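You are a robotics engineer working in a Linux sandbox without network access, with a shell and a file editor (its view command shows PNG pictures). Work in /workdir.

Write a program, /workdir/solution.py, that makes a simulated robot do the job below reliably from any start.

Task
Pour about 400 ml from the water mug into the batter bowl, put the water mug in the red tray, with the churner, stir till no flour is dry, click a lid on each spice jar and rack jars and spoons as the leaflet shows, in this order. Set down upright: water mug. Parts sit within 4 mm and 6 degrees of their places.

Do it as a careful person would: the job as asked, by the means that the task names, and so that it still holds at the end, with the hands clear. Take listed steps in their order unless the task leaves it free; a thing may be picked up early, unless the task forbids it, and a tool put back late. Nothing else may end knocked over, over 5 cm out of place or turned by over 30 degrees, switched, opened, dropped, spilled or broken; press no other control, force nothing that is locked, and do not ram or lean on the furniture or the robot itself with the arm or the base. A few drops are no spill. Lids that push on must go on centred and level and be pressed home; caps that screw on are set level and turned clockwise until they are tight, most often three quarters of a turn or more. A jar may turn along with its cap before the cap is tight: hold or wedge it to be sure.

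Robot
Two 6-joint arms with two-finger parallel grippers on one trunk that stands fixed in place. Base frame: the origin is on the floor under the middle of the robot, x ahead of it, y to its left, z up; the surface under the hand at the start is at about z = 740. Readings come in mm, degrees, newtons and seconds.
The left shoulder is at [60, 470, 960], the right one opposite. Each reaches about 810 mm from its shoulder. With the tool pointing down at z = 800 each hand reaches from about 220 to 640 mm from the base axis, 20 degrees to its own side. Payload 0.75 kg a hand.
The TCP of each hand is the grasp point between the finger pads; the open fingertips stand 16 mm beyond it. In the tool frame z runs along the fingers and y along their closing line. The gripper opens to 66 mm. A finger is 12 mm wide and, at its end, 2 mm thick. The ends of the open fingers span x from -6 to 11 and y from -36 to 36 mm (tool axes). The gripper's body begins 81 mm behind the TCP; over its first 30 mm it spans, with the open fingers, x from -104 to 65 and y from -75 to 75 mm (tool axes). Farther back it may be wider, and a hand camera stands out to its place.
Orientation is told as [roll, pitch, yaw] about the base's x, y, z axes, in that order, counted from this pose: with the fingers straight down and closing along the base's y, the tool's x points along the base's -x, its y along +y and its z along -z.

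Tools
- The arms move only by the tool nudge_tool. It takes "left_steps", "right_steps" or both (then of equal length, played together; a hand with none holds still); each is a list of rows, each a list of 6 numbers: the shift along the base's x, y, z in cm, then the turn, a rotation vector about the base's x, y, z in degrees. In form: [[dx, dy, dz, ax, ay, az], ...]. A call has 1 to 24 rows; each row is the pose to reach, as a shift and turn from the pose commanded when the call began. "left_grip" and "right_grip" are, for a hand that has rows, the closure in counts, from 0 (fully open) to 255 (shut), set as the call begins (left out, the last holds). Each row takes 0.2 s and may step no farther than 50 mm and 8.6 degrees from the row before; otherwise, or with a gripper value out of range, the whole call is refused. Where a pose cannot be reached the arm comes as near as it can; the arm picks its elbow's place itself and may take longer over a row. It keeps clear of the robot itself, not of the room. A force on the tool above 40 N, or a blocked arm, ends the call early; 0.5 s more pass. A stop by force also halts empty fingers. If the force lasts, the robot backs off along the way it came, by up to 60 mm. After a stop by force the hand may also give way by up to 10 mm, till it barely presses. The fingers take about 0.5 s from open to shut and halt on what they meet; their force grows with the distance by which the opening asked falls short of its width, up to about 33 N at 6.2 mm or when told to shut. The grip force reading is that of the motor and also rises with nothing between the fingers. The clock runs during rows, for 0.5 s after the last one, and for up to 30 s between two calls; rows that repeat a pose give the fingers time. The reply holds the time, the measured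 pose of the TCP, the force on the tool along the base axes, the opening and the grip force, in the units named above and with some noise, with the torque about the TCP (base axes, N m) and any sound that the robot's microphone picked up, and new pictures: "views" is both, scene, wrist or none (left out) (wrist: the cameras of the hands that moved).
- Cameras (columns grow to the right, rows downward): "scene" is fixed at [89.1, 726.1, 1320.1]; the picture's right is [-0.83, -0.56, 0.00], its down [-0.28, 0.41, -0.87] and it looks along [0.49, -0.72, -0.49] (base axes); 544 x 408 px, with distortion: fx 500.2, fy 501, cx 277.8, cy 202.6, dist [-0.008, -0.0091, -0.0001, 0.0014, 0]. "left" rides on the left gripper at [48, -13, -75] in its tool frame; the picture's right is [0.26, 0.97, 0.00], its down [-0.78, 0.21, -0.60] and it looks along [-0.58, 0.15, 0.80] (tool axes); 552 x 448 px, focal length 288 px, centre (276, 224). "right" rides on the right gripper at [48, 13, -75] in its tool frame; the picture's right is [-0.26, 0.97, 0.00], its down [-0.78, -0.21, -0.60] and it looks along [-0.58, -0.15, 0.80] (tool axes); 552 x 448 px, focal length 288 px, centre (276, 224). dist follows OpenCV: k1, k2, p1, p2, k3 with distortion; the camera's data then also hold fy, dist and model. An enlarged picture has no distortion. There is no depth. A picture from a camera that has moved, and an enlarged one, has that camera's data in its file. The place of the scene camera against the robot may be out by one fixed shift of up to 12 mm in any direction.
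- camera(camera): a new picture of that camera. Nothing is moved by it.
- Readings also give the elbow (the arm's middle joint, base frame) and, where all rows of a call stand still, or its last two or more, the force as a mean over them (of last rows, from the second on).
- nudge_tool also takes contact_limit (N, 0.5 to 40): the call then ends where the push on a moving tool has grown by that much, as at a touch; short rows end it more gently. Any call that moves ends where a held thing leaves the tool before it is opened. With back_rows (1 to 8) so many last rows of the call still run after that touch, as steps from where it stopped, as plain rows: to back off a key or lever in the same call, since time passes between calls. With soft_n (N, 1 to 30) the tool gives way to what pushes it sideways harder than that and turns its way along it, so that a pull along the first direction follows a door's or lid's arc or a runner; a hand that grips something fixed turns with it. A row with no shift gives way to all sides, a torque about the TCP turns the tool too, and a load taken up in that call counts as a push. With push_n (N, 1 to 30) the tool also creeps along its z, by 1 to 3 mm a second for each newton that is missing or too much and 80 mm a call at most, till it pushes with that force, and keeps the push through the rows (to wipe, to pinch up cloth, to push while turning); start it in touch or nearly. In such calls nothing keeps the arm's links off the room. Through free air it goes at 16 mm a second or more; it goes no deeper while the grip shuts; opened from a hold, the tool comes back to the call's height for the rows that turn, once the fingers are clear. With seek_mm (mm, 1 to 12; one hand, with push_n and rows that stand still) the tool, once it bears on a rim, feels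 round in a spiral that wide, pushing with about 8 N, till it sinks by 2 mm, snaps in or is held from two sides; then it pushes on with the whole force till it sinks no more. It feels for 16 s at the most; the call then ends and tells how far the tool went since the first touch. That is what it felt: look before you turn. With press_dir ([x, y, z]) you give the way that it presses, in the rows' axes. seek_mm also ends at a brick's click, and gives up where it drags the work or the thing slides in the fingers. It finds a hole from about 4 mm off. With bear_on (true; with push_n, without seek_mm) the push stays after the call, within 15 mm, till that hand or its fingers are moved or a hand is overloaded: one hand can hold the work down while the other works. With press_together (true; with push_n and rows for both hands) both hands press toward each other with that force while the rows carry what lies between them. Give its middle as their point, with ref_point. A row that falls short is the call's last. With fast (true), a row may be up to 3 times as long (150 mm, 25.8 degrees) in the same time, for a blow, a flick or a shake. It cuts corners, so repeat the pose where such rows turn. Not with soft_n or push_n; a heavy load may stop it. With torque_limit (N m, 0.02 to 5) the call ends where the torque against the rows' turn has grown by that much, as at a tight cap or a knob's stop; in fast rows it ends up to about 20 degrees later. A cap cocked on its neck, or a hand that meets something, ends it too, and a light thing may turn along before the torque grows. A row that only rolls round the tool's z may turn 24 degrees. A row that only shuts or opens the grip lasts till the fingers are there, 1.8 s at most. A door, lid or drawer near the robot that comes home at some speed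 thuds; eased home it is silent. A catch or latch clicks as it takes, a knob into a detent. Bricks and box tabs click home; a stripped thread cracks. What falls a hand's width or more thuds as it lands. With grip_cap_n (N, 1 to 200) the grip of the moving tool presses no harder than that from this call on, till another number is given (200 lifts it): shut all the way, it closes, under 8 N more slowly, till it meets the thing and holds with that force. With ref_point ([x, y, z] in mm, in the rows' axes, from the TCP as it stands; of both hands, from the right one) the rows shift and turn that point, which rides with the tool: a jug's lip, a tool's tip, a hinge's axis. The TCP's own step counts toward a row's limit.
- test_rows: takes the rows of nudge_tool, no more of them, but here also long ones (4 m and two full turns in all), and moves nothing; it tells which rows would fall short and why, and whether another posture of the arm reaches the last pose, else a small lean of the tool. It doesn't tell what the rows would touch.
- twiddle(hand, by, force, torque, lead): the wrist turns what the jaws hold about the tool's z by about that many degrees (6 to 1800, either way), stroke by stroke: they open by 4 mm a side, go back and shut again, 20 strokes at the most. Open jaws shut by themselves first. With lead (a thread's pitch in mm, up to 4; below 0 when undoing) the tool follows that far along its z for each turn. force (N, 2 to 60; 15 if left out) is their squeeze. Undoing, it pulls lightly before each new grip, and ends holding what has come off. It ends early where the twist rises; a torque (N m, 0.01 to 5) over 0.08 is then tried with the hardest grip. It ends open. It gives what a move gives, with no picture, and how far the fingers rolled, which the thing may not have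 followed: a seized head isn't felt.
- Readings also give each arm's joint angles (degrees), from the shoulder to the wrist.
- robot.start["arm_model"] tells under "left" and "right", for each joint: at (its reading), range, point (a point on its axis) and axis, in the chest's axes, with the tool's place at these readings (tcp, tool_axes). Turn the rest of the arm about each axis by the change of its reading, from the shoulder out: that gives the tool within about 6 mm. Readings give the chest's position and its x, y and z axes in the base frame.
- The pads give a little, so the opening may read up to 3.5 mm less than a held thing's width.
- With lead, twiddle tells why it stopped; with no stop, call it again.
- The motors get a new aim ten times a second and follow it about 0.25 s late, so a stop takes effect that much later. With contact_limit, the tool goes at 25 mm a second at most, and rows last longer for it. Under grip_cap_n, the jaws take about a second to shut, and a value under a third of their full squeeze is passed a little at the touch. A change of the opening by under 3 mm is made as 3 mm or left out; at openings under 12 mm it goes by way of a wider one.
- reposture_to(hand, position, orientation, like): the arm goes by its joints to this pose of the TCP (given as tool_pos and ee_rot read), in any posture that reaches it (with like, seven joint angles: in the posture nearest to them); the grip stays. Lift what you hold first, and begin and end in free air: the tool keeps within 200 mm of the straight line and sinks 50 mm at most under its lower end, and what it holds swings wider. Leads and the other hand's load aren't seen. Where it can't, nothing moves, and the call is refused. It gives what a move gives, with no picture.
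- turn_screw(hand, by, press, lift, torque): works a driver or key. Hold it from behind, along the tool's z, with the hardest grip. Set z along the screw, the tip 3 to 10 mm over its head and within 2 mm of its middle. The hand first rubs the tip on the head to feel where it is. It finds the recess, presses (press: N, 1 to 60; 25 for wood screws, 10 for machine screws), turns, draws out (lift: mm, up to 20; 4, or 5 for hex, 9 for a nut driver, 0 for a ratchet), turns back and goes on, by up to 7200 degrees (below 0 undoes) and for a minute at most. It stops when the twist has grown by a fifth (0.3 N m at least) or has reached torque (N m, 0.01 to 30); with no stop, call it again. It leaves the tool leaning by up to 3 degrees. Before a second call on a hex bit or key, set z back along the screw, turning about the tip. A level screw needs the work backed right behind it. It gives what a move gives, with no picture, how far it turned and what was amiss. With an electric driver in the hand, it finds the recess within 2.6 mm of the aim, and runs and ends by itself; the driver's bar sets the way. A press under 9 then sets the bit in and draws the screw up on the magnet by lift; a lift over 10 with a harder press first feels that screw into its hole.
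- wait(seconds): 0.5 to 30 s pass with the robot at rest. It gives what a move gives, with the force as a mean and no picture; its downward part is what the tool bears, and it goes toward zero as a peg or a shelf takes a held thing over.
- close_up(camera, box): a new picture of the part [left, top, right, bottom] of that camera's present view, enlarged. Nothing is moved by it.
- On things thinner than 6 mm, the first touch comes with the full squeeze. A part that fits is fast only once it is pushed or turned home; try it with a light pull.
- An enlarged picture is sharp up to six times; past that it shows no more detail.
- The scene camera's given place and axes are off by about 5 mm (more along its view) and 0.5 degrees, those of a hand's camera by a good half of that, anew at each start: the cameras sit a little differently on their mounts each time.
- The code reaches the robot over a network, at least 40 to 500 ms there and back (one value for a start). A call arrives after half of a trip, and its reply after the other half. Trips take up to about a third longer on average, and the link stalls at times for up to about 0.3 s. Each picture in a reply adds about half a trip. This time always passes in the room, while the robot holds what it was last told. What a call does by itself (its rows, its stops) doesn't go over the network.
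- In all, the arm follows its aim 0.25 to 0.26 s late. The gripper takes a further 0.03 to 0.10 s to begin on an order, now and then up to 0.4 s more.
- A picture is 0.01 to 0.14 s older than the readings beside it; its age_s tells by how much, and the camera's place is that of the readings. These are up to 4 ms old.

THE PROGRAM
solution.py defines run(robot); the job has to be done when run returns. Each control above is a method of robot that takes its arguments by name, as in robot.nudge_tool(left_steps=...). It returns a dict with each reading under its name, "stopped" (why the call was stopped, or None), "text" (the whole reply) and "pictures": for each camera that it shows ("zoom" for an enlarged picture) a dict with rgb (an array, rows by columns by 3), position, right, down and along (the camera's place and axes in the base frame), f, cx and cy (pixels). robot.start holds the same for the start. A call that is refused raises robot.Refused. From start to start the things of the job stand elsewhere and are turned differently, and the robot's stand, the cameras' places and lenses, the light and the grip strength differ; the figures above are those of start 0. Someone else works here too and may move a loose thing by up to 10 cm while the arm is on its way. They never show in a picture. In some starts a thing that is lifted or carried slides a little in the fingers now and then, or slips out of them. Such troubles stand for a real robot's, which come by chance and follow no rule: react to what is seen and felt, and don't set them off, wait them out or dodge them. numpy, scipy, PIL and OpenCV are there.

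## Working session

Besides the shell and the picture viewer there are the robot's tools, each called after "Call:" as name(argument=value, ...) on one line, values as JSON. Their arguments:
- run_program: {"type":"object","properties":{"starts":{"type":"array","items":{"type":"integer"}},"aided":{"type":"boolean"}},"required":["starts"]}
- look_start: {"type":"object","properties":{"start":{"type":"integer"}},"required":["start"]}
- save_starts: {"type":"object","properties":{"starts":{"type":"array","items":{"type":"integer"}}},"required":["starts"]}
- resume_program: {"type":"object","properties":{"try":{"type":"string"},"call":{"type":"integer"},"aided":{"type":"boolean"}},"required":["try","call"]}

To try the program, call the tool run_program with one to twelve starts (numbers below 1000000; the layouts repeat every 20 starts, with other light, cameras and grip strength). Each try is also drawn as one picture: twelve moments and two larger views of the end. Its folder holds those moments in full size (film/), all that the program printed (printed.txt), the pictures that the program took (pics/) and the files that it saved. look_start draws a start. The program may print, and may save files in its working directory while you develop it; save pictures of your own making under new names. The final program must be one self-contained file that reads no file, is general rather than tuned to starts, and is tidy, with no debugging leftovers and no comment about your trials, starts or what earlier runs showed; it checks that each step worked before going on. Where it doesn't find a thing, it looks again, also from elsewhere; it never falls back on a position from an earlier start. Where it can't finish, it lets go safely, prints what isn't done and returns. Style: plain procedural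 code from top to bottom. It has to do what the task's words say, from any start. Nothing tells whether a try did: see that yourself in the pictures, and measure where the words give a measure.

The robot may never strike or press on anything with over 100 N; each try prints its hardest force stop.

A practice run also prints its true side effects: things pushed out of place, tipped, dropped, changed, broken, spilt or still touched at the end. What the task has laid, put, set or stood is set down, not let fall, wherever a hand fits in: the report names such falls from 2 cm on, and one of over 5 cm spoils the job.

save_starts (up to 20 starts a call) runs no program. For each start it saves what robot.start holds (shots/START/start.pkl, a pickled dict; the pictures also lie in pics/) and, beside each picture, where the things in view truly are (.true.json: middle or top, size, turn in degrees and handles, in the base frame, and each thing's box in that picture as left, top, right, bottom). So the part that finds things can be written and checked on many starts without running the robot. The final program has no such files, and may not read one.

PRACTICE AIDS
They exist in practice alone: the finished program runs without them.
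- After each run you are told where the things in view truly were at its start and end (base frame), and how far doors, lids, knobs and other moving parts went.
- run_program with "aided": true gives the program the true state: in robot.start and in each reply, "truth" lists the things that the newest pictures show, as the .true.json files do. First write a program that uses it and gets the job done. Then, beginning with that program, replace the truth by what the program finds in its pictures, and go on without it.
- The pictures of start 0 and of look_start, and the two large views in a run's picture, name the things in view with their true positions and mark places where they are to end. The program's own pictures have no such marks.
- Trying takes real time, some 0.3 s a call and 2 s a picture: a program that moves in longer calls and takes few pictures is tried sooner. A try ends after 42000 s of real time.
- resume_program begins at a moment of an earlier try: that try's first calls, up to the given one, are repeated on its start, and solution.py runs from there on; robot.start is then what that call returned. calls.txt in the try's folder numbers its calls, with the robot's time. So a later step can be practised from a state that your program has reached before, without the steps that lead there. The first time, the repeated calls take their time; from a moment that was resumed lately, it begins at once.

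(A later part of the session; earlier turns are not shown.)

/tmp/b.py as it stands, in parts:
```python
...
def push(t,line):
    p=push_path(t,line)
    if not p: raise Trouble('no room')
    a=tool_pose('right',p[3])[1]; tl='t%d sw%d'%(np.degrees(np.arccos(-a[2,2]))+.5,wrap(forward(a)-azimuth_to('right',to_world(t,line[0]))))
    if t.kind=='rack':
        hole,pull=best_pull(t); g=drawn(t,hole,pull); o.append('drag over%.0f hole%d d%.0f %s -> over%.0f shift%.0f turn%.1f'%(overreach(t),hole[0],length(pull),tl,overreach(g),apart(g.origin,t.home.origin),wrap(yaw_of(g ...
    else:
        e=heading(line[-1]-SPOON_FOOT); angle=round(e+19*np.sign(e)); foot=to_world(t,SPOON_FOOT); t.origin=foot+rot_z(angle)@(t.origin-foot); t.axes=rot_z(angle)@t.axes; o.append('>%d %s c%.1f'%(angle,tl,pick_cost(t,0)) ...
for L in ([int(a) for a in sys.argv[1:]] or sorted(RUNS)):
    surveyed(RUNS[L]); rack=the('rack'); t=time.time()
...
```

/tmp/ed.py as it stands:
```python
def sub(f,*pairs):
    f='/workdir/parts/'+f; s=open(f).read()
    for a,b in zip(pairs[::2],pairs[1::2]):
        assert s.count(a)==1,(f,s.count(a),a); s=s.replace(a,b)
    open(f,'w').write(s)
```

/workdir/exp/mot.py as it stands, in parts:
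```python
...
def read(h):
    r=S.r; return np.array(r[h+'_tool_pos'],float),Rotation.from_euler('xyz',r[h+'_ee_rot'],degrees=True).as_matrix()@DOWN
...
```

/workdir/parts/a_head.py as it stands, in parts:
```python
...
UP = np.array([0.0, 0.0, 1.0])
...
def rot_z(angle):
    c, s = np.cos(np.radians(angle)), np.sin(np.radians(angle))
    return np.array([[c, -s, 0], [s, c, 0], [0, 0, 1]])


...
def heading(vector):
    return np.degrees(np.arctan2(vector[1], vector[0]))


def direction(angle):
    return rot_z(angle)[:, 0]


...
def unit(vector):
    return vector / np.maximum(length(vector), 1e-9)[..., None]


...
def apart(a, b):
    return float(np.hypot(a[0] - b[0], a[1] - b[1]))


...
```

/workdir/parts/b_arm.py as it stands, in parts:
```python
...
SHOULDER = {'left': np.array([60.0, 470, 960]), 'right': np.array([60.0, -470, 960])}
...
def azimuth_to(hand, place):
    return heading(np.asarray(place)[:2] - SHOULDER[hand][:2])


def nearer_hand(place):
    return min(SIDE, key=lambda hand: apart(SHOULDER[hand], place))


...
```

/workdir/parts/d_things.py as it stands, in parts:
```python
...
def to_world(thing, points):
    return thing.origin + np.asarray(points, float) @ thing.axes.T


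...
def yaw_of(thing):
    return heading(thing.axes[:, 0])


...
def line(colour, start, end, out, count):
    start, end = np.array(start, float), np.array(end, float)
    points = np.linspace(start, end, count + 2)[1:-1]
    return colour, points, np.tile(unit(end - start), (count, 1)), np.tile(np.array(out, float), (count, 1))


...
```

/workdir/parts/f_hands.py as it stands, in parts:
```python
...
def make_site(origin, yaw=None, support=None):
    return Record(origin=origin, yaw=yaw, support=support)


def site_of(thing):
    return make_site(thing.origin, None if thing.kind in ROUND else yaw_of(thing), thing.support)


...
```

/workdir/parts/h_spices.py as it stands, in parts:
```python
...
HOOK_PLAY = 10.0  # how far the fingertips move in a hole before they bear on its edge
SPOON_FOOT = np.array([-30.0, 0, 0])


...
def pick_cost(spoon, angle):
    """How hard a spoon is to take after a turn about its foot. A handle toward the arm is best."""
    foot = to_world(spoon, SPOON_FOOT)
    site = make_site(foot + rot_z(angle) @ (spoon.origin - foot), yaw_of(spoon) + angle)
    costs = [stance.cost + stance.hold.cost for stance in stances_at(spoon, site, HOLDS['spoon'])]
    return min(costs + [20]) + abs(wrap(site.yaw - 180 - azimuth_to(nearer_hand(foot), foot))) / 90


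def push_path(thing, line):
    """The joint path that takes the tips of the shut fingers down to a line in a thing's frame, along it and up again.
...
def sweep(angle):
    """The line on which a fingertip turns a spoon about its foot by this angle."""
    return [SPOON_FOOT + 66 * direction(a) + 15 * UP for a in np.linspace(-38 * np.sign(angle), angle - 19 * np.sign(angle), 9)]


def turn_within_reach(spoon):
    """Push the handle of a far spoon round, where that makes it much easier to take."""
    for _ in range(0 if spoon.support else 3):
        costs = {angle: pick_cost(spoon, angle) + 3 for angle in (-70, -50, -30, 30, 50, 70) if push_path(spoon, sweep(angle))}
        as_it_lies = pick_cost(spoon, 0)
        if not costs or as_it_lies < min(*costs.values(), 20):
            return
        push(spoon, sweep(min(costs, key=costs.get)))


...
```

```bash
cd /workdir && grep -h "turned" runs/02[1-3]_*/dbg.txt | awk '{print}' | cut -c1-200 | awk -F'->' '{print}' | head -30; grep -n "spoon" runs/023_start40/dbg.txt | cut -c1-170 | head -40; sed -n 1,110p parts/b_arm.py
```

```text
[635]   turned spoon 1 [ 686.6 -485.5] -102.3 -> [ 671.8 -476.6] 174.1 TRUE [670.0, -474.0, 758.0] yaw 175.0 tilt 1 z [740.0, 776.0]
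[663]   turned spoon 1 [ 665.3 -271. ] -172.3 -> [ 665.3 -271. ] -172.3 TRUE [662.0, -268.0, 772.0] yaw -173.0 tilt 1 z [753.0, 790.0]
[681]   turned spoon 1 [ 672.5 -266.7] -154.2 -> [ 672.5 -266.7] -154.2 TRUE [666.0, -264.0, 770.0] yaw -154.0 tilt 17 z [735.0, 805.0]
[681]   turned spoon 1 [ 672.5 -266.7] -154.2 -> [ 672.5 -266.7] -154.2 TRUE [666.0, -264.0, 770.0] yaw -154.0 tilt 17 z [735.0, 805.0]
[681]   turned spoon 1 [ 672.5 -266.7] -154.2 -> [ 672.5 -266.7] -154.2 TRUE [666.0, -264.0, 770.0] yaw -154.0 tilt 17 z [735.0, 805.0]
[681]   turned spoon 1 [ 672.5 -266.7] -154.2 -> [ 672.5 -266.7] -154.2 TRUE [666.0, -264.0, 770.0] yaw -154.0 tilt 17 z [735.0, 805.0]
[681]   turned spoon 2 [ 774.1 -438.7] -76.4 -> [ 774.1 -438.7] -76.4 TRUE [772.0, -436.0, 758.0] yaw -78.0 tilt 1 z [739.0, 776.0]
[681]   turned spoon 2 [ 774.1 -438.7] -76.4 -> [ 774.1 -438.7] -76.4 TRUE [772.0, -436.0, 758.0] yaw -78.0 tilt 1 z [739.0, 776.0]
[681]   turned spoon 2 [ 774.1 -438.7] -76.4 -> [ 774.1 -438.7] -76.4 TRUE [772.0, -436.0, 758.0] yaw -78.0 tilt 1 z [739.0, 776.0]
[681]   turned spoon 2 [ 774.1 -438.7] -76.4 -> [ 774.1 -438.7] -76.4 TRUE [772.0, -436.0, 758.0] yaw -78.0 tilt 1 z [739.0, 776.0]
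[681]   turned spoon 2 [ 774.1 -438.7] -76.4 -> [ 774.1 -438.7] -76.4 TRUE [772.0, -436.0, 758.0] yaw -78.0 tilt 1 z [739.0, 776.0]
[681]   turned spoon 2 [ 774.1 -438.7] -76.4 -> [ 774.1 -438.7] -76.4 TRUE [772.0, -436.0, 758.0] yaw -78.0 tilt 1 z [739.0, 776.0]
[469]   turned spoon 2 [ 418.8 -586.8] 152.7 -> [ 418.8 -586.8] 152.7 TRUE [422.0, -583.0, 758.0] yaw 151.0 tilt 1 z [739.0, 776.0]
[493]   turned spoon 1 [ 566.1 -509.9] -94.9 -> [ 566.1 -509.9] -94.9 TRUE [570.0, -506.0, 758.0] yaw -96.0 tilt 1 z [739.0, 776.0]
[701]   turned spoon 1 [ 392. -356.] -171.0 -> [ 392. -356.] -171.0 TRUE [385.0, -357.0, 758.0] yaw -171.0 tilt 1 z [739.0, 776.0]
[749]   turned spoon 1 [ 675.1 -313.1] -172.4 -> [ 675.1 -313.1] -172.4 TRUE [668.0, -315.0, 772.0] yaw -173.0 tilt 1 z [753.0, 790.0]
[774]   turned spoon 2 [ 607.1 -539.9] -89.6 -> [ 607.1 -539.9] -89.6 TRUE [599.0, -542.0, 758.0] yaw -91.0 tilt 1 z [739.0, 776.0]
[3800]   turned spoon 2 [ 605.6 -345. ] -107.3 -> [ 605.6 -345. ] -107.3 TRUE [605.0, -343.0, 758.0] yaw -109.0 tilt 1 z [739.0, 776.0]
[3818]   turned spoon 2 [ 562.2 -402.5] -108.4 -> [ 562.2 -402.5] -108.4 TRUE [561.0, -401.0, 758.0] yaw -109.0 tilt 1 z [740.0, 776.0]
[3854]   turned spoon 2 [ 610.7 -194.7] -168.5 -> [ 610.7 -194.7] -168.5 TRUE [609.0, -193.0, 772.0] yaw -169.0 tilt 1 z [754.0, 790.0]
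[3886]   turned spoon 2 [ 603.7 -193.8] -177.6 -> [ 603.7 -193.8] -177.6 TRUE [602.0, -193.0, 772.0] yaw -174.0 tilt 12 z [748.0, 796.0]
[3917]   turned spoon 2 [ 608.6 -196.1] -171.9 -> [ 608.6 -196.1] -171.9 TRUE [606.0, -195.0, 772.0] yaw -168.0 tilt 12 z [748.0, 796.0]
[3947]   turned spoon 2 [ 604.9 -194.4] -170.4 -> [ 604.9 -194.4] -170.4 TRUE [604.0, -193.0, 772.0] yaw -171.0 tilt 1 z [754.0, 790.0]
[4000]   turned spoon 1 [ 695.7 -351.4] -95.6 -> [ 683.9 -344.8] 177.6 TRUE [684.0, -343.0, 758.0] yaw 178.0 tilt 0 z [740.0, 775.0]
[4026]   turned spoon 1 [ 609.1 -247.2] -177.4 -> [ 609.1 -247.2] -177.4 TRUE [606.0, -246.0, 772.0] yaw -173.0 tilt 15 z [746.0, 798.0]
[4050]   turned spoon 1 [ 613.2 -245.1] -174.5 -> [ 613.2 -245.1] -174.5 TRUE [606.0, -245.0, 772.0] yaw -172.0 tilt 9 z [749.0, 794.0]
[4050]   turned spoon 1 [ 613.2 -245.1] -174.5 -> [ 613.2 -245.1] -174.5 TRUE [606.0, -245.0, 772.0] yaw -172.0 tilt 9 z [749.0, 794.0]
[4050]   turned spoon 1 [ 613.2 -245.1] -174.5 -> [ 613.2 -245.1] -174.5 TRUE [606.0, -245.0, 772.0] yaw -172.0 tilt 9 z [749.0, 794.0]
[4050]   turned spoon 1 [ 613.2 -245.1] -174.5 -> [ 613.2 -245.1] -174.5 TRUE [606.0, -245.0, 772.0] yaw -172.0 tilt 9 z [749.0, 794.0]
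[683]   turned spoon 2 [ 574.7 -438.1] -82.7 -> [ 574.7 -438.1] -82.7 TRUE [573.0, -434.0, 758.0] yaw -84.0 tilt 1 z [739.0, 776.0]
281:[620] ===== rack spoon 1 sim 984.9 cpu 54.3
282:[624]   sight spoon 1 match 0.98 shown 1.00 [ 0.4 -0.2  0.4] [-0.   0.  -0.3] d 201.1
283:[624]   seen spoon 1 [ 686.4 -485.7] -102.6 TRUE [684.0, -482.0, 758.0] yaw -104.0 tilt 1 z [739.0, 776.0]
285:[635]   turned spoon 1 [ 686.6 -485.5] -102.3 -> [ 671.8 -476.6] 174.1 TRUE [670.0, -474.0, 758.0] yaw 175.0 tilt 1 z [740.0, 776.0]
286:[635] GRIP spoon 1 r tilt20 sw-5 c0.0 r611
287:[638]   sight spoon 1 match 1.00 shown 0.91 [ 0.3  0.2 -0. ] [0.  0.  0.3] d 220.7
288:[638]   seen spoon 1 [ 671.5 -476.7] 174.3 TRUE [670.0, -474.0, 758.0] yaw 175.0 tilt 1 z [740.0, 776.0]
289:[641]   sight spoon 1 match 1.00 shown 0.73 [0.4 0.1 0.2] [ 0.  -0.   0.1] d 153.3
293:[648] PUT spoon 1 r tilt20 sw-13 c1.1 r637
295:[662]   sight spoon 1 match 1.00 shown 0.93 [-0.6  4.7  0.5] [-0.   0.   2.3] d 221.0
296:[662]   seen spoon 1 [ 665.3 -271. ] -172.3 TRUE [662.0, -268.0, 772.0] yaw -173.0 tilt 1 z [753.0, 790.0]
297:[662] !!! While trying to rack spoon 1: spoon 1 is off the middle of its slot.
298:[663]   turned spoon 1 [ 665.3 -271. ] -172.3 -> [ 665.3 -271. ] -172.3 TRUE [662.0, -268.0, 772.0] yaw -173.0 tilt 1 z [753.0, 790.0]
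299:[663] GRIP spoon 1 r tilt20 sw-10 c0.0 r637
300:[666]   sight spoon 1 match 1.00 shown 0.91 [-0.  -0.3  0.2] [-0.   0.  -0.2] d 221.4
301:[666]   seen spoon 1 [ 665.3 -270.9] -172.5 TRUE [662.0, -268.0, 772.0] yaw -173.0 tilt 1 z [753.0, 790.0]
302:[669]   sight spoon 1 match 0.94 shown 0.75 [ 0.6 -0.1 -0.2] [-0.  -0.   0.3] d 153.2
303:[673] !!! While trying to rack spoon 1: the spoon 1 is not where it was.
305:[681]   turned spoon 1 [ 672.5 -266.7] -154.2 -> [ 672.5 -266.7] -154.2 TRUE [666.0, -264.0, 770.0] yaw -154.0 tilt 17 z [735.0, 805.0]
306:[681] !!! While trying to rack spoon 1: no hand can bring the spoon 1 to its place.
307:[681]   turned spoon 1 [ 672.5 -266.7] -154.2 -> [ 672.5 -266.7] -154.2 TRUE [666.0, -264.0, 770.0] yaw -154.0 tilt 17 z [735.0, 805.0]
308:[681] !!! While trying to rack spoon 1: no hand can bring the spoon 1 to its place.
309:[681]   turned spoon 1 [ 672.5 -266.7] -154.2 -> [ 672.5 -266.7] -154.2 TRUE [666.0, -264.0, 770.0] yaw -154.0 tilt 17 z [735.0, 805.0]
310:[681] !!! While trying to rack spoon 1: no hand can bring the spoon 1 to its place.
311:[681]   turned spoon 1 [ 672.5 -266.7] -154.2 -> [ 672.5 -266.7] -154.2 TRUE [666.0, -264.0, 770.0] yaw -154.0 tilt 17 z [735.0, 805.0]
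312:[681] !!! While trying to rack spoon 1: no hand can bring the spoon 1 to its place.
313:[681] ===== rack spoon 2 sim 1094.0 cpu 60.3
314:[681]   turned spoon 2 [ 774.1 -438.7] -76.4 -> [ 774.1 -438.7] -76.4 TRUE [772.0, -436.0, 758.0] yaw -78.0 tilt 1 z [739.0, 776.0]
315:[681] !!! While trying to rack spoon 2: no hand can bring the spoon 2 to its place.
316:[681]   turned spoon 2 [ 774.1 -438.7] -76.4 -> [ 774.1 -438.7] -76.4 TRUE [772.0, -436.0, 758.0] yaw -78.0 tilt 1 z [739.0, 776.0]
317:[681] !!! While trying to rack spoon 2: no hand can bring the spoon 2 to its place.
318:[681]   turned spoon 2 [ 774.1 -438.7] -76.4 -> [ 774.1 -438.7] -76.4 TRUE [772.0, -436.0, 758.0] yaw -78.0 tilt 1 z [739.0, 776.0]
319:[681] !!! While trying to rack spoon 2: no hand can bring the spoon 2 to its place.
320:[681]   turned spoon 2 [ 774.1 -438.7] -76.4 -> [ 774.1 -438.7] -76.4 TRUE [772.0, -436.0, 758.0] yaw -78.0 tilt 1 z [739.0, 776.0]
321:[681] !!! While trying to rack spoon 2: no hand can bring the spoon 2 to its place.
322:[681]   turned spoon 2 [ 774.1 -438.7] -76.4 -> [ 774.1 -438.7] -76.4 TRUE [772.0, -436.0, 758.0] yaw -78.0 tilt 1 z [739.0, 776.0]
323:[681] !!! While trying to rack spoon 2: no hand can bring the spoon 2 to its place.
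324:[681]   turned spoon 2 [ 774.1 -438.7] -76.4 -> [ 774.1 -438.7] -76.4 TRUE [772.0, -436.0, 758.0] yaw -78.0 tilt 1 z [739.0, 776.0]
325:[681] !!! While trying to rack spoon 2: no hand can bring the spoon 2 to its place.
327:[685] !!! Not done: rack spoon 1; rack spoon 2.

# -------------------------------------------------------------- kinematics

SHOULDER = {'left': np.array([60.0, 470, 960]), 'right': np.array([60.0, -470, 960])}
SIDE = {'left': -1, 'right': 1}
OTHER = {'left': 'right', 'right': 'left'}
UPPER_ARM, ELBOW_BEND, FOREARM, HAND = 305.85, 11.227, 300.0, 199.8
JOINT_MIN = np.array([-170, -100, 19, -170, -100, -170])
JOINT_MAX = np.array([170, 67, 172, 170, 122, 170])
POINTING_DOWN = np.diag([-1.0, 1, -1])
FULL_GAP, FULL_SQUEEZE = 66.0, 200


def tool_axes(azimuth, tilt=0, roll=0):
    """Tool axes: tilted from straight down toward the azimuth, then rolled about the fingers."""
    return rot_z(azimuth) @ rot_y(-tilt) @ POINTING_DOWN @ rot_z(roll)


def links(hand, q):
    """Elbow, wrist and tool axes of the nominal arm."""
    waist = rot_z(SIDE[hand] * q[0])
    elbow = SHOULDER[hand] + waist @ rot_y(q[1] + ELBOW_BEND)[:, 2] * UPPER_ARM
    forearm = waist @ rot_y(q[1] + q[2])
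    axes = forearm @ rot_z(SIDE[hand] * q[3]) @ rot_y(q[4]) @ rot_z(SIDE[hand] * q[5])
    return elbow, elbow + forearm[:, 2] * FOREARM, axes


def nominal_pose(hand, q):
    _, wrist, axes = links(hand, q)
    return wrist + axes[:, 2] * HAND, axes


def nominal_joints(hand, point, axes, near):
    """Elbow-up joint angles for a pose, with the wrist nearest to `near`."""
    side = SIDE[hand]
    wrist = point - axes[:, 2] * HAND - SHOULDER[hand]
    bend = np.arccos(np.clip((wrist @ wrist - UPPER_ARM ** 2 - FOREARM ** 2) / (2 * UPPER_ARM * FOREARM), -1, 1))
    lift = np.degrees(np.arctan2(np.hypot(wrist[0], wrist[1]), wrist[2])
                      - np.arctan2(FOREARM * np.sin(bend), UPPER_ARM + FOREARM * np.cos(bend)))
    bend = np.degrees(bend)
    m = (rot_z(heading(wrist)) @ rot_y(lift + bend)).T @ axes
    choices = [np.array([side * heading(wrist), lift - ELBOW_BEND, bend + ELBOW_BEND,
                         side * heading(s * m[:, 2]), s * np.degrees(np.arccos(np.clip(m[2, 2], -1, 1))),
                         side * heading([-s * m[2, 0], s * m[2, 1]])]) for s in (1, -1)]
    return min(choices, key=lambda q: abs(q[3] - near[3]))


def tool_pose(hand, q=None, errors=None):
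    """Where the tool truly is. The errors: joint offsets, shift and tilt of the arm's base."""
    arm = state.arms[hand]
    errors = arm.errors if errors is None else errors
    point, axes = nominal_pose(hand, (arm.q if q is None else q) + errors[:6])
    tilt = turn([errors[9], errors[10], 0])
    return SHOULDER[hand] + errors[6:9] + tilt @ (point - SHOULDER[hand]), tilt @ axes


def joints_for(hand, point, axes, near=np.zeros(6)):
    """The joint readings at which the tool truly has this pose."""
    errors = state.arms[hand].errors
    back = turn([errors[9], errors[10], 0]).T
    point = SHOULDER[hand] + back @ (point - SHOULDER[hand] - errors[6:9])
    return nominal_joints(hand, point, back @ axes, near) - errors[:6]


def within_limits(q):
    return bool(np.all(q > JOINT_MIN) and np.all(q < JOINT_MAX))


def azimuth_to(hand, place):
    return heading(np.asarray(place)[:2] - SHOULDER[hand][:2])


def nearer_hand(place):
    return min(SIDE, key=lambda hand: apart(SHOULDER[hand], place))


# ------------------------------------------------------------------ motion

JOINT_PLAY = np.array([0.15, 0.8, 0.35, 0.17, 0.3, 0.17])
JOINT_STIFFNESS = np.array([2.0, 5.5, 5.5, 1.5, 1.9, 1.0])  # N m per degree
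JOINT_STILL = np.array([0.03, 0.08, 0.05, 0.07, 0.07, 0.2])


def sag(hand, q):
    """How far the shoulder and elbow give under the arm's own weight."""
    elbow, wrist, axes = links(hand, q)
    e, w, t = [(p - SHOULDER[hand]) @ direction(SIDE[hand] * q[0]) / 1000
               for p in (elbow, wrist, wrist + 90 * axes[:, 2])]
    beyond_elbow = 7.8 * 0.55 * (w - e) + 7.4 * (t - e)
    return np.array([0, 0.15 * (beyond_elbow + (7.8 * 1.7 + 7.4) * e), 0.06 * beyond_elbow, 0, 0, 0])


def read_pose(reply, hand):
    axes = Rotation.from_euler('xyz', reply[hand + '_ee_rot'], degrees=True).as_matrix() @ POINTING_DOWN
    return np.array(reply[hand + '_tool_pos'], float), axes


def take_readings(reply):
    state.snaps += 'snap' in reply['text'].partition('heard')[2]
    for hand, arm in state.arms.items():
        arm.q = np.array(reply[hand + '_joint angles'], float)[[0, 1, 3, 4, 5, 6]]
        finer = nominal_joints(hand, *read_pose(reply, hand), arm.q)
        arm.q = np.where(abs(finer - arm.q) < 0.12, (finer + arm.q) / 2, arm.q)
        arm.gap = float(reply[hand + '_finger_gap'])
    return reply


def in_steps(poses):
    """The poses after the first, with more put in wherever a step is too long for one row."""
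    steps = []
```

```bash
cd /workdir && sed -n 110,271p parts/b_arm.py; cat tools/ed.py
```

```text
    steps = []
    for (point, axes), (next_point, next_axes) in zip(poses, poses[1:]):
        spin = turn_vector(next_axes @ axes.T)
        count = int(max(length(next_point - point) / 47, length(spin) / 8.2)) + 1
        steps += [(point + t * (next_point - point), turn(t * spin) @ axes) for t in np.arange(1, count + 1) / count]
    return steps


def command(hand, aims, gap=None, **options):
    """Send joint aims as rows, and the opening of the fingers with them."""
    arm = state.arms[hand]
    poses = in_steps([arm.aim] + [nominal_pose(hand, q) for q in aims])
    if gap is not None:
        options[hand + '_grip'] = int(round(255 * (1 - np.clip(gap / FULL_GAP, 0, 1))))
    for first in range(0, len(poses), 24):
        (point, axes), part = arm.aim, poses[first:first + 24]
        options[hand + '_steps'] = [np.r_[(p - point) / 10, turn_vector(r @ axes.T)].tolist() for p, r in part]
        try:
            reply = take_readings(state.robot.nudge_tool(**options))
        except state.robot.Refused as refusal:
            raise Trouble('a move of the %s arm was refused: %s' % (hand, refusal))
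        arm.aim = read_pose(reply, hand) if reply['stopped'] else part[-1]
        arm.aim_q = nominal_joints(hand, *arm.aim, arm.q)
        arm.adrift = arm.adrift or bool(reply['stopped']) or 'out of reach' in reply['text']
        if reply['stopped']:
            break
    return reply


def fix_aim(hand, point, axes):
    """Rows count from the last commanded pose, which a stop leaves unsure: command a known one."""
    arm = state.arms[hand]
    angles = Rotation.from_matrix(axes @ POINTING_DOWN).as_euler('xyz', degrees=True)
    try:
        take_readings(state.robot.reposture_to(hand=hand, position=point.tolist(), orientation=angles.tolist(),
                                               like=np.insert(arm.q, 2, 0).tolist()))
    except state.robot.Refused:
        return
    arm.aim, arm.aim_q = (point, axes), nominal_joints(hand, point, axes, arm.q)
    arm.lag, arm.adrift = np.array([-JOINT_PLAY, JOINT_PLAY]), False


def follow(hand, path, in_touch=False, since=None):
    """Run through joint readings, leading each joint by the lag it shows in its direction of travel.

    That direction is judged from the present readings, or from `since` where a move is made in steps.
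    """
    arm = state.arms[hand]
    for first in range(0, len(path), 23):
        start = anchor = arm.q if since is None else since
        aim, sense, aims = arm.aim_q, np.zeros(6), []
        for q in path[first:first + 23]:
            moves = abs(q - anchor) > JOINT_STILL
            sense = np.where(moves, np.sign(q - anchor), sense)
            anchor = np.where(moves, q, anchor)
            lead = np.where(sense > 0, arm.lag[1], arm.lag[0]) - sag(hand, q)
            aim = np.where(sense != 0, q + lead, aim)
            aims.append(aim)
        reply = command(hand, aims + [aim])
        if reply['stopped']:
            raise Trouble('the %s arm was stopped: %s' % (hand, reply['stopped']))
        if not in_touch:
            miss = np.clip(q - arm.q, -0.8, 0.8) * (sense != 0)
            weight = np.where(abs(q - start) > 1, 0.5, 0.7)
            arm.lag += weight * miss * np.array([np.where(sense < 0, 1, 0.4), np.where(sense > 0, 1, 0.4)])
            play = np.clip((arm.lag[1] - arm.lag[0]) / 2, 0.6 * JOINT_PLAY, 1.6 * JOINT_PLAY)
            arm.lag = arm.lag.mean(0) + [-play, play]


def eased(count):
    t = np.arange(1, count + 1) / count
    return t * t * (3 - 2 * t)


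def row_count(hand, path, speed):
    poses = [nominal_pose(hand, q) for q in path]
    way = sum(max(length(b[0] - a[0]) / 24, length(turn_vector(b[1] @ a[1].T)) / 4.2)
              for a, b in zip(poses, poses[1:]))
    return int(np.ceil(way / speed)) + 1


def swing(hand, goal, speed=1.0):
    """Move evenly in joint space."""
    start = state.arms[hand].q
    count = row_count(hand, np.linspace(start, goal, 7), speed)
    follow(hand, [start + t * (goal - start) for t in eased(count)])


def joint_path(hand, poses, near):
    """Joint readings for a run of tool poses, each next to the one before."""
    path = [near]
    for point, axes in poses:
        path.append(joints_for(hand, point, axes, path[-1]))
    return path[1:]


def straight_path(hand, point, axes, shares):
    start, start_axes = tool_pose(hand)
    spin = turn_vector(axes @ start_axes.T)
    return joint_path(hand, [(start + t * (point - start), turn(t * spin) @ start_axes) for t in shares], state.arms[hand].q)


def slide(hand, point, axes, speed=1.0, in_touch=False):
    """Move the tool along a straight line, unless that would flip the wrist."""
    count = row_count(hand, straight_path(hand, point, axes, np.linspace(0, 1, 4)), speed)
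    path = straight_path(hand, point, axes, eased(count))
    if abs(path[-1][3]) > 100:
        swing(hand, joints_for(hand, point, axes), speed)
    else:
        follow(hand, path, in_touch)


def step_to(hand, point, axes, in_touch=False, since=None):
    follow(hand, [joints_for(hand, point, axes, state.arms[hand].q)], in_touch, since)


def settle(hand, point, axes, across, height, offset=np.zeros(3), way=UP):
    """Correct until a point of the tool, given by its offset, is where this pose puts it.

    The miss is judged in height and across a line that rises along `way`. Sticky joints get more leeway.
    """
    for leeway in (1, 1, 1.2, 1.4, 1.7, 2, 2.3, 2.6):
        now, now_axes = tool_pose(hand)
        miss = now + now_axes @ offset - point - axes @ offset
        if length(miss - miss[2] * way) < leeway * across and abs(miss[2]) < leeway * height:
            return
        if leeway > 1.2 and miss[2] > 7:
            state.arms[hand].adrift = True
            raise Trouble('something is under the %s hand' % hand)
        step_to(hand, point, axes)


def set_gap(hand, gap, squeeze=FULL_SQUEEZE):
    """Work the fingers, the arm at rest."""
    command(hand, [state.arms[hand].aim_q] * (4 if squeeze == FULL_SQUEEZE else 7), gap=gap, grip_cap_n=squeeze)


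def bear_down(hand, force, rest):
    """Push straight down at the TCP, by aiming each joint beyond the aim `rest` that it had at the touch."""
    arm = state.arms[hand]
    levers = slopes(lambda q: nominal_pose(hand, q)[0], arm.q, 0.01)[1]
    goal = rest + np.degrees(levers.T @ (-force * UP)) / 1000 / JOINT_STIFFNESS
    command(hand, [arm.aim_q + t * (goal - arm.aim_q) for t in (0.3, 0.6, 0.85, 1, 1, 1)])


def start_arms(robot):
    state.robot, state.snaps = robot, 0
    state.arms = {hand: Record(errors=np.zeros(17), lag=np.array([-JOINT_PLAY, JOINT_PLAY]), load=None, adrift=True,
                               table_colour=np.array([-0.19, -0.13, 5.0])) for hand in SIDE}
    take_readings(robot.start)
    for hand, arm in state.arms.items():
        point, axes = read_pose(robot.start, hand)
        arm.lens = robot.start['pictures'][hand]
        arm.mount = (axes.T @ (arm.lens['position'] - point), axes.T @ camera_axes(arm.lens))
        arm.aim, arm.aim_q = (point, axes), arm.q
        fix_aim(hand, point + 10 * UP, POINTING_DOWN)


def camera_axes(picture):
    u, _, v = np.linalg.svd(np.c_[picture['right'], picture['down'], picture['along']])
    return u @ v

def sub(f,*pairs):
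    f='/workdir/parts/'+f; s=open(f).read()
    for a,b in zip(pairs[::2],pairs[1::2]):
        assert s.count(a)==1,(f,s.count(a),a); s=s.replace(a,b)
    open(f,'w').write(s)
```

```bash
cd /workdir && cat > /tmp/ed1.py <<'EOF'
exec(open('/workdir/tools/ed.py').read())
sub('h_spices.py',
"SPOON_FOOT = np.array([-30.0, 0, 0])\n", "SPOON_HEEL = np.array([-12.0, 0, 0])  # a spoon turns about this point when its handle is pushed\n",
'''    """How hard a spoon is to take after a turn about its foot. A handle toward the arm is best."""
    foot = to_world(spoon, SPOON_FOOT)
    site = make_site(foot + rot_z(angle) @ (spoon.origin - foot), yaw_of(spoon) + angle)
''','''    """How hard a spoon is to take after a turn about its heel. A handle toward the arm is best."""
    heel = to_world(spoon, SPOON_HEEL)
    site = make_site(heel + rot_z(angle) @ (spoon.origin - heel), yaw_of(spoon) + angle) if angle else site_of(spoon)
''',
"azimuth_to(nearer_hand(foot), foot))) / 90","azimuth_to(nearer_hand(heel), heel))) / 90",
'''    """The line on which a fingertip turns a spoon about its foot by this angle."""
    return [SPOON_FOOT + 66 * direction(a) + 15 * UP for a in np.linspace(-38 * np.sign(angle), angle - 19 * np.sign(angle), 9)]
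''','''    """The line on which a fingertip turns a spoon about its heel by this angle."""
    return [SPOON_HEEL + 52 * direction(a) + 15 * UP for a in np.linspace(-45 * np.sign(angle), angle - 21 * np.sign(angle), 12)]


def haul(spoon):
    """The line on which a fingertip in the bowl of a spoon draws it toward the nearer arm."""
    way = direction(azimuth_to(nearer_hand(spoon.origin), spoon.origin) + 180) @ spoon.axes
    return [(-32, 0, 12 if distance < 0 else 8) + distance * way for distance in range(-4, 110, 8)]
''',
'''    """Push the handle of a far spoon round, where that makes it much easier to take."""
    for _ in range(0 if spoon.support else 3):
        costs = {angle: pick_cost(spoon, angle) + 3 for angle in (-70, -50, -30, 30, 50, 70) if push_path(spoon, sweep(angle))}
        as_it_lies = pick_cost(spoon, 0)
        if not costs or as_it_lies < min(*costs.values(), 20):
            return
        push(spoon, sweep(min(costs, key=costs.get)))
''','''    """Push the handle of a far spoon round where that makes it much easier to take, or else draw the spoon nearer."""
    for _ in range(0 if spoon.support else 4):
        costs = {angle: pick_cost(spoon, angle) + 3 for size, sense in product((35, 60, 85, 115, 150), (1, -1))
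                 for angle in [size * sense] if push_path(spoon, sweep(angle))}
        costs[0] = min(pick_cost(spoon, 0), 20)
        angle = min(costs, key=costs.get)
        far = apart(spoon.origin, SHOULDER[nearer_hand(spoon.origin)]) > 580
        if far and costs[angle] > 12 and push_path(spoon, haul(spoon)):
            push(spoon, haul(spoon))
        elif angle:
            push(spoon, sweep(angle))
        else:
            return
''')
sub('b_arm.py',"JOINT_MAX = np.array([170, 67,","JOINT_MAX = np.array([170, 68,")
EOF
python /tmp/ed1.py; python - <<'EOF'
s=open('/tmp/b.py').read()
a=s.index("        e=heading(line[-1]"); b=s.index("for L in")
s=s[:a]+'''        if len(line)!=12:
            way=unit((line[-1]-line[0])*[1,1,0])@t.axes.T; bowl=to_world(t,(-32,0,0))+90*way; t.axes=rot_z(heading(way)+180-15); t.origin=bowl+t.axes@[32,0,0]; o.append('haul %s c%.1f'%(tl,pick_cost(t,0))); return
        e=heading(line[1]-SPOON_HEEL)-heading(line[0]-SPOON_HEEL); angle=round(e*11-24*np.sign(e)); foot=to_world(t,SPOON_HEEL); t.origin=foot+rot_z(angle)@(t.origin-foot); t.axes=rot_z(angle)@t.axes; o.append('>%d %s c%.1f'%(angle,tl,pick_cost(t,0)))
'''+s[b:]
open('/tmp/b.py','w').write(s)
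EOF
cp /tmp/b.py tools/plan.py; (python /tmp/b.py 0 1 2 3 4 5 6 7 8 9 > /tmp/o1 2>&1 &  python /tmp/b.py 10 11 12 13 14 15 16 17 18 19 > /tmp/o2 2>&1; wait); cat /tmp/o1 /tmp/o2
```

```text
0 move salt r tilt0 sw0 c0.0 r577 | to [-124. -392.] | drag over60 hole-55 d52 t34 sw0 -> over3 shift40 turn11.5 | SP r626 psi79 c20.9 | >-85 t18 sw0 c0.5 | SP r714 psi101 c21.1 | haul t38 sw0 c11.7 | >-150 t30 sw0 c0.6 2s
1 SP r377 psi-9 c0.1 | SP r507 psi89 c1.5 1s
2 drag over46 hole-55 d42 t34 sw-15 -> over0 shift32 turn9.3 | SP r348 psi-9 c0.1 | SP r549 psi97 c1.7 1s
3 move turmeric r tilt10 sw0 c0.0 r585 | to [  36. -330.] | move cumin r tilt0 sw0 c0.0 r544 | to [ -12. -254.] | move spoon 2 r tilt0 sw59 c0.3 r559 | to [ 293. -140.] | drag over57 hole-55 d52 t34 sw0 -> over2 shift40 turn11.4 | SP r452 psi0 c0.0 | SP r647 psi73 c20.8 | >-85 t26 sw0 c1.7 2s
4 drag over22 hole9 d22 t14 sw0 -> over0 shift22 turn1.0 | SP r515 psi93 c1.7 | SP r593 psi85 c4.7 | >-85 t14 sw0 c0.0 2s
5 SP r471 psi66 c1.1 | SP r639 psi89 c21.0 | >-85 t26 sw0 c0.5 1s
6 move salt r tilt0 sw0 c0.0 r558 | to [ 172. -188.] | drag over57 hole-55 d52 t34 sw0 -> over1 shift40 turn11.5 | SP r582 psi79 c1.8 | SP r685 psi105 c21.2 | haul t26 sw0 c5.2 | >-150 t22 sw0 c0.5 2s
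7 SP r423 psi42 c0.6 | SP r590 psi167 c4.6 | >-150 t14 sw0 c0.2 1s
8 drag over15 hole9 d14 t14 sw0 -> over0 shift14 turn0.5 | SP r425 psi-83 c1.4 | SP r529 psi-37 c0.5 1s
9 move chilli r tilt20 sw8 c0.0 r635 | to [ -89. -205.] | drag over14 hole9 d14 t14 sw0 -> over0 shift14 turn0.4 | SP r538 psi100 c1.8 | SP r688 psi50 c20.6 | >-60 t34 sw0 c3.8 1s
10 SP r482 psi-43 c0.6 | SP r640 psi40 c3.7 1s
11 move spoon 2 r tilt0 sw79 c0.4 r540 | to [ 246. -199.] | move mustard r tilt20 sw0 c0.0 r622 | to [271. -49.] | drag over54 hole-55 d52 t38 sw15 -> over0 shift40 turn11.3 | SP r392 psi0 c0.0 | SP r661 psi164 c14.8 | >-150 t34 sw0 c1.8 2s
12 move spoon 1 r tilt0 sw-92 c0.7 r526 | to [ 361. -115.] | drag over49 hole-55 d46 t30 sw0 -> over0 shift35 turn10.1 | SP r470 psi0 c0.0 | SP r628 psi-133 c12.1 | >150 t22 sw0 c0.6 1s
13 move chilli r tilt10 sw0 c0.0 r606 | to [ -79. -342.] | drag over32 hole9 d32 t18 sw0 -> over0 shift32 turn1.0 | SP r380 psi-143 c3.1 | SP r651 psi87 c21.0 | >-85 t30 sw0 c1.6 1s
14 SP r527 psi90 c1.6 | SP r644 psi-68 c20.8 | >60 t26 sw0 c1.7 1s
15 drag over51 hole-55 d50 t34 sw0 -> over0 shift39 turn10.7 | SP r518 psi89 c1.5 | SP r683 psi23 c6.0 1s
16 SP r496 psi136 c2.8 | SP r597 psi88 c21.0 | >-85 t14 sw0 c0.1 1s
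17 SP r418 psi-141 c3.0 | SP r661 psi173 c13.5 | >-150 t34 sw0 c2.0 1s
18 drag over10 hole9 d10 t14 sw0 -> over0 shift10 turn0.3 | SP r545 psi94 c1.7 | SP r634 psi74 c20.8 | >-85 t22 sw0 c0.5 1s
19 move salt r tilt0 sw0 c0.4 r579 | to [   9. -295.] | drag over55 hole-55 d50 t34 sw0 -> over0 shift38 turn11.1 | SP r460 psi103 c1.9 | SP r566 psi96 c1.8 1s
```

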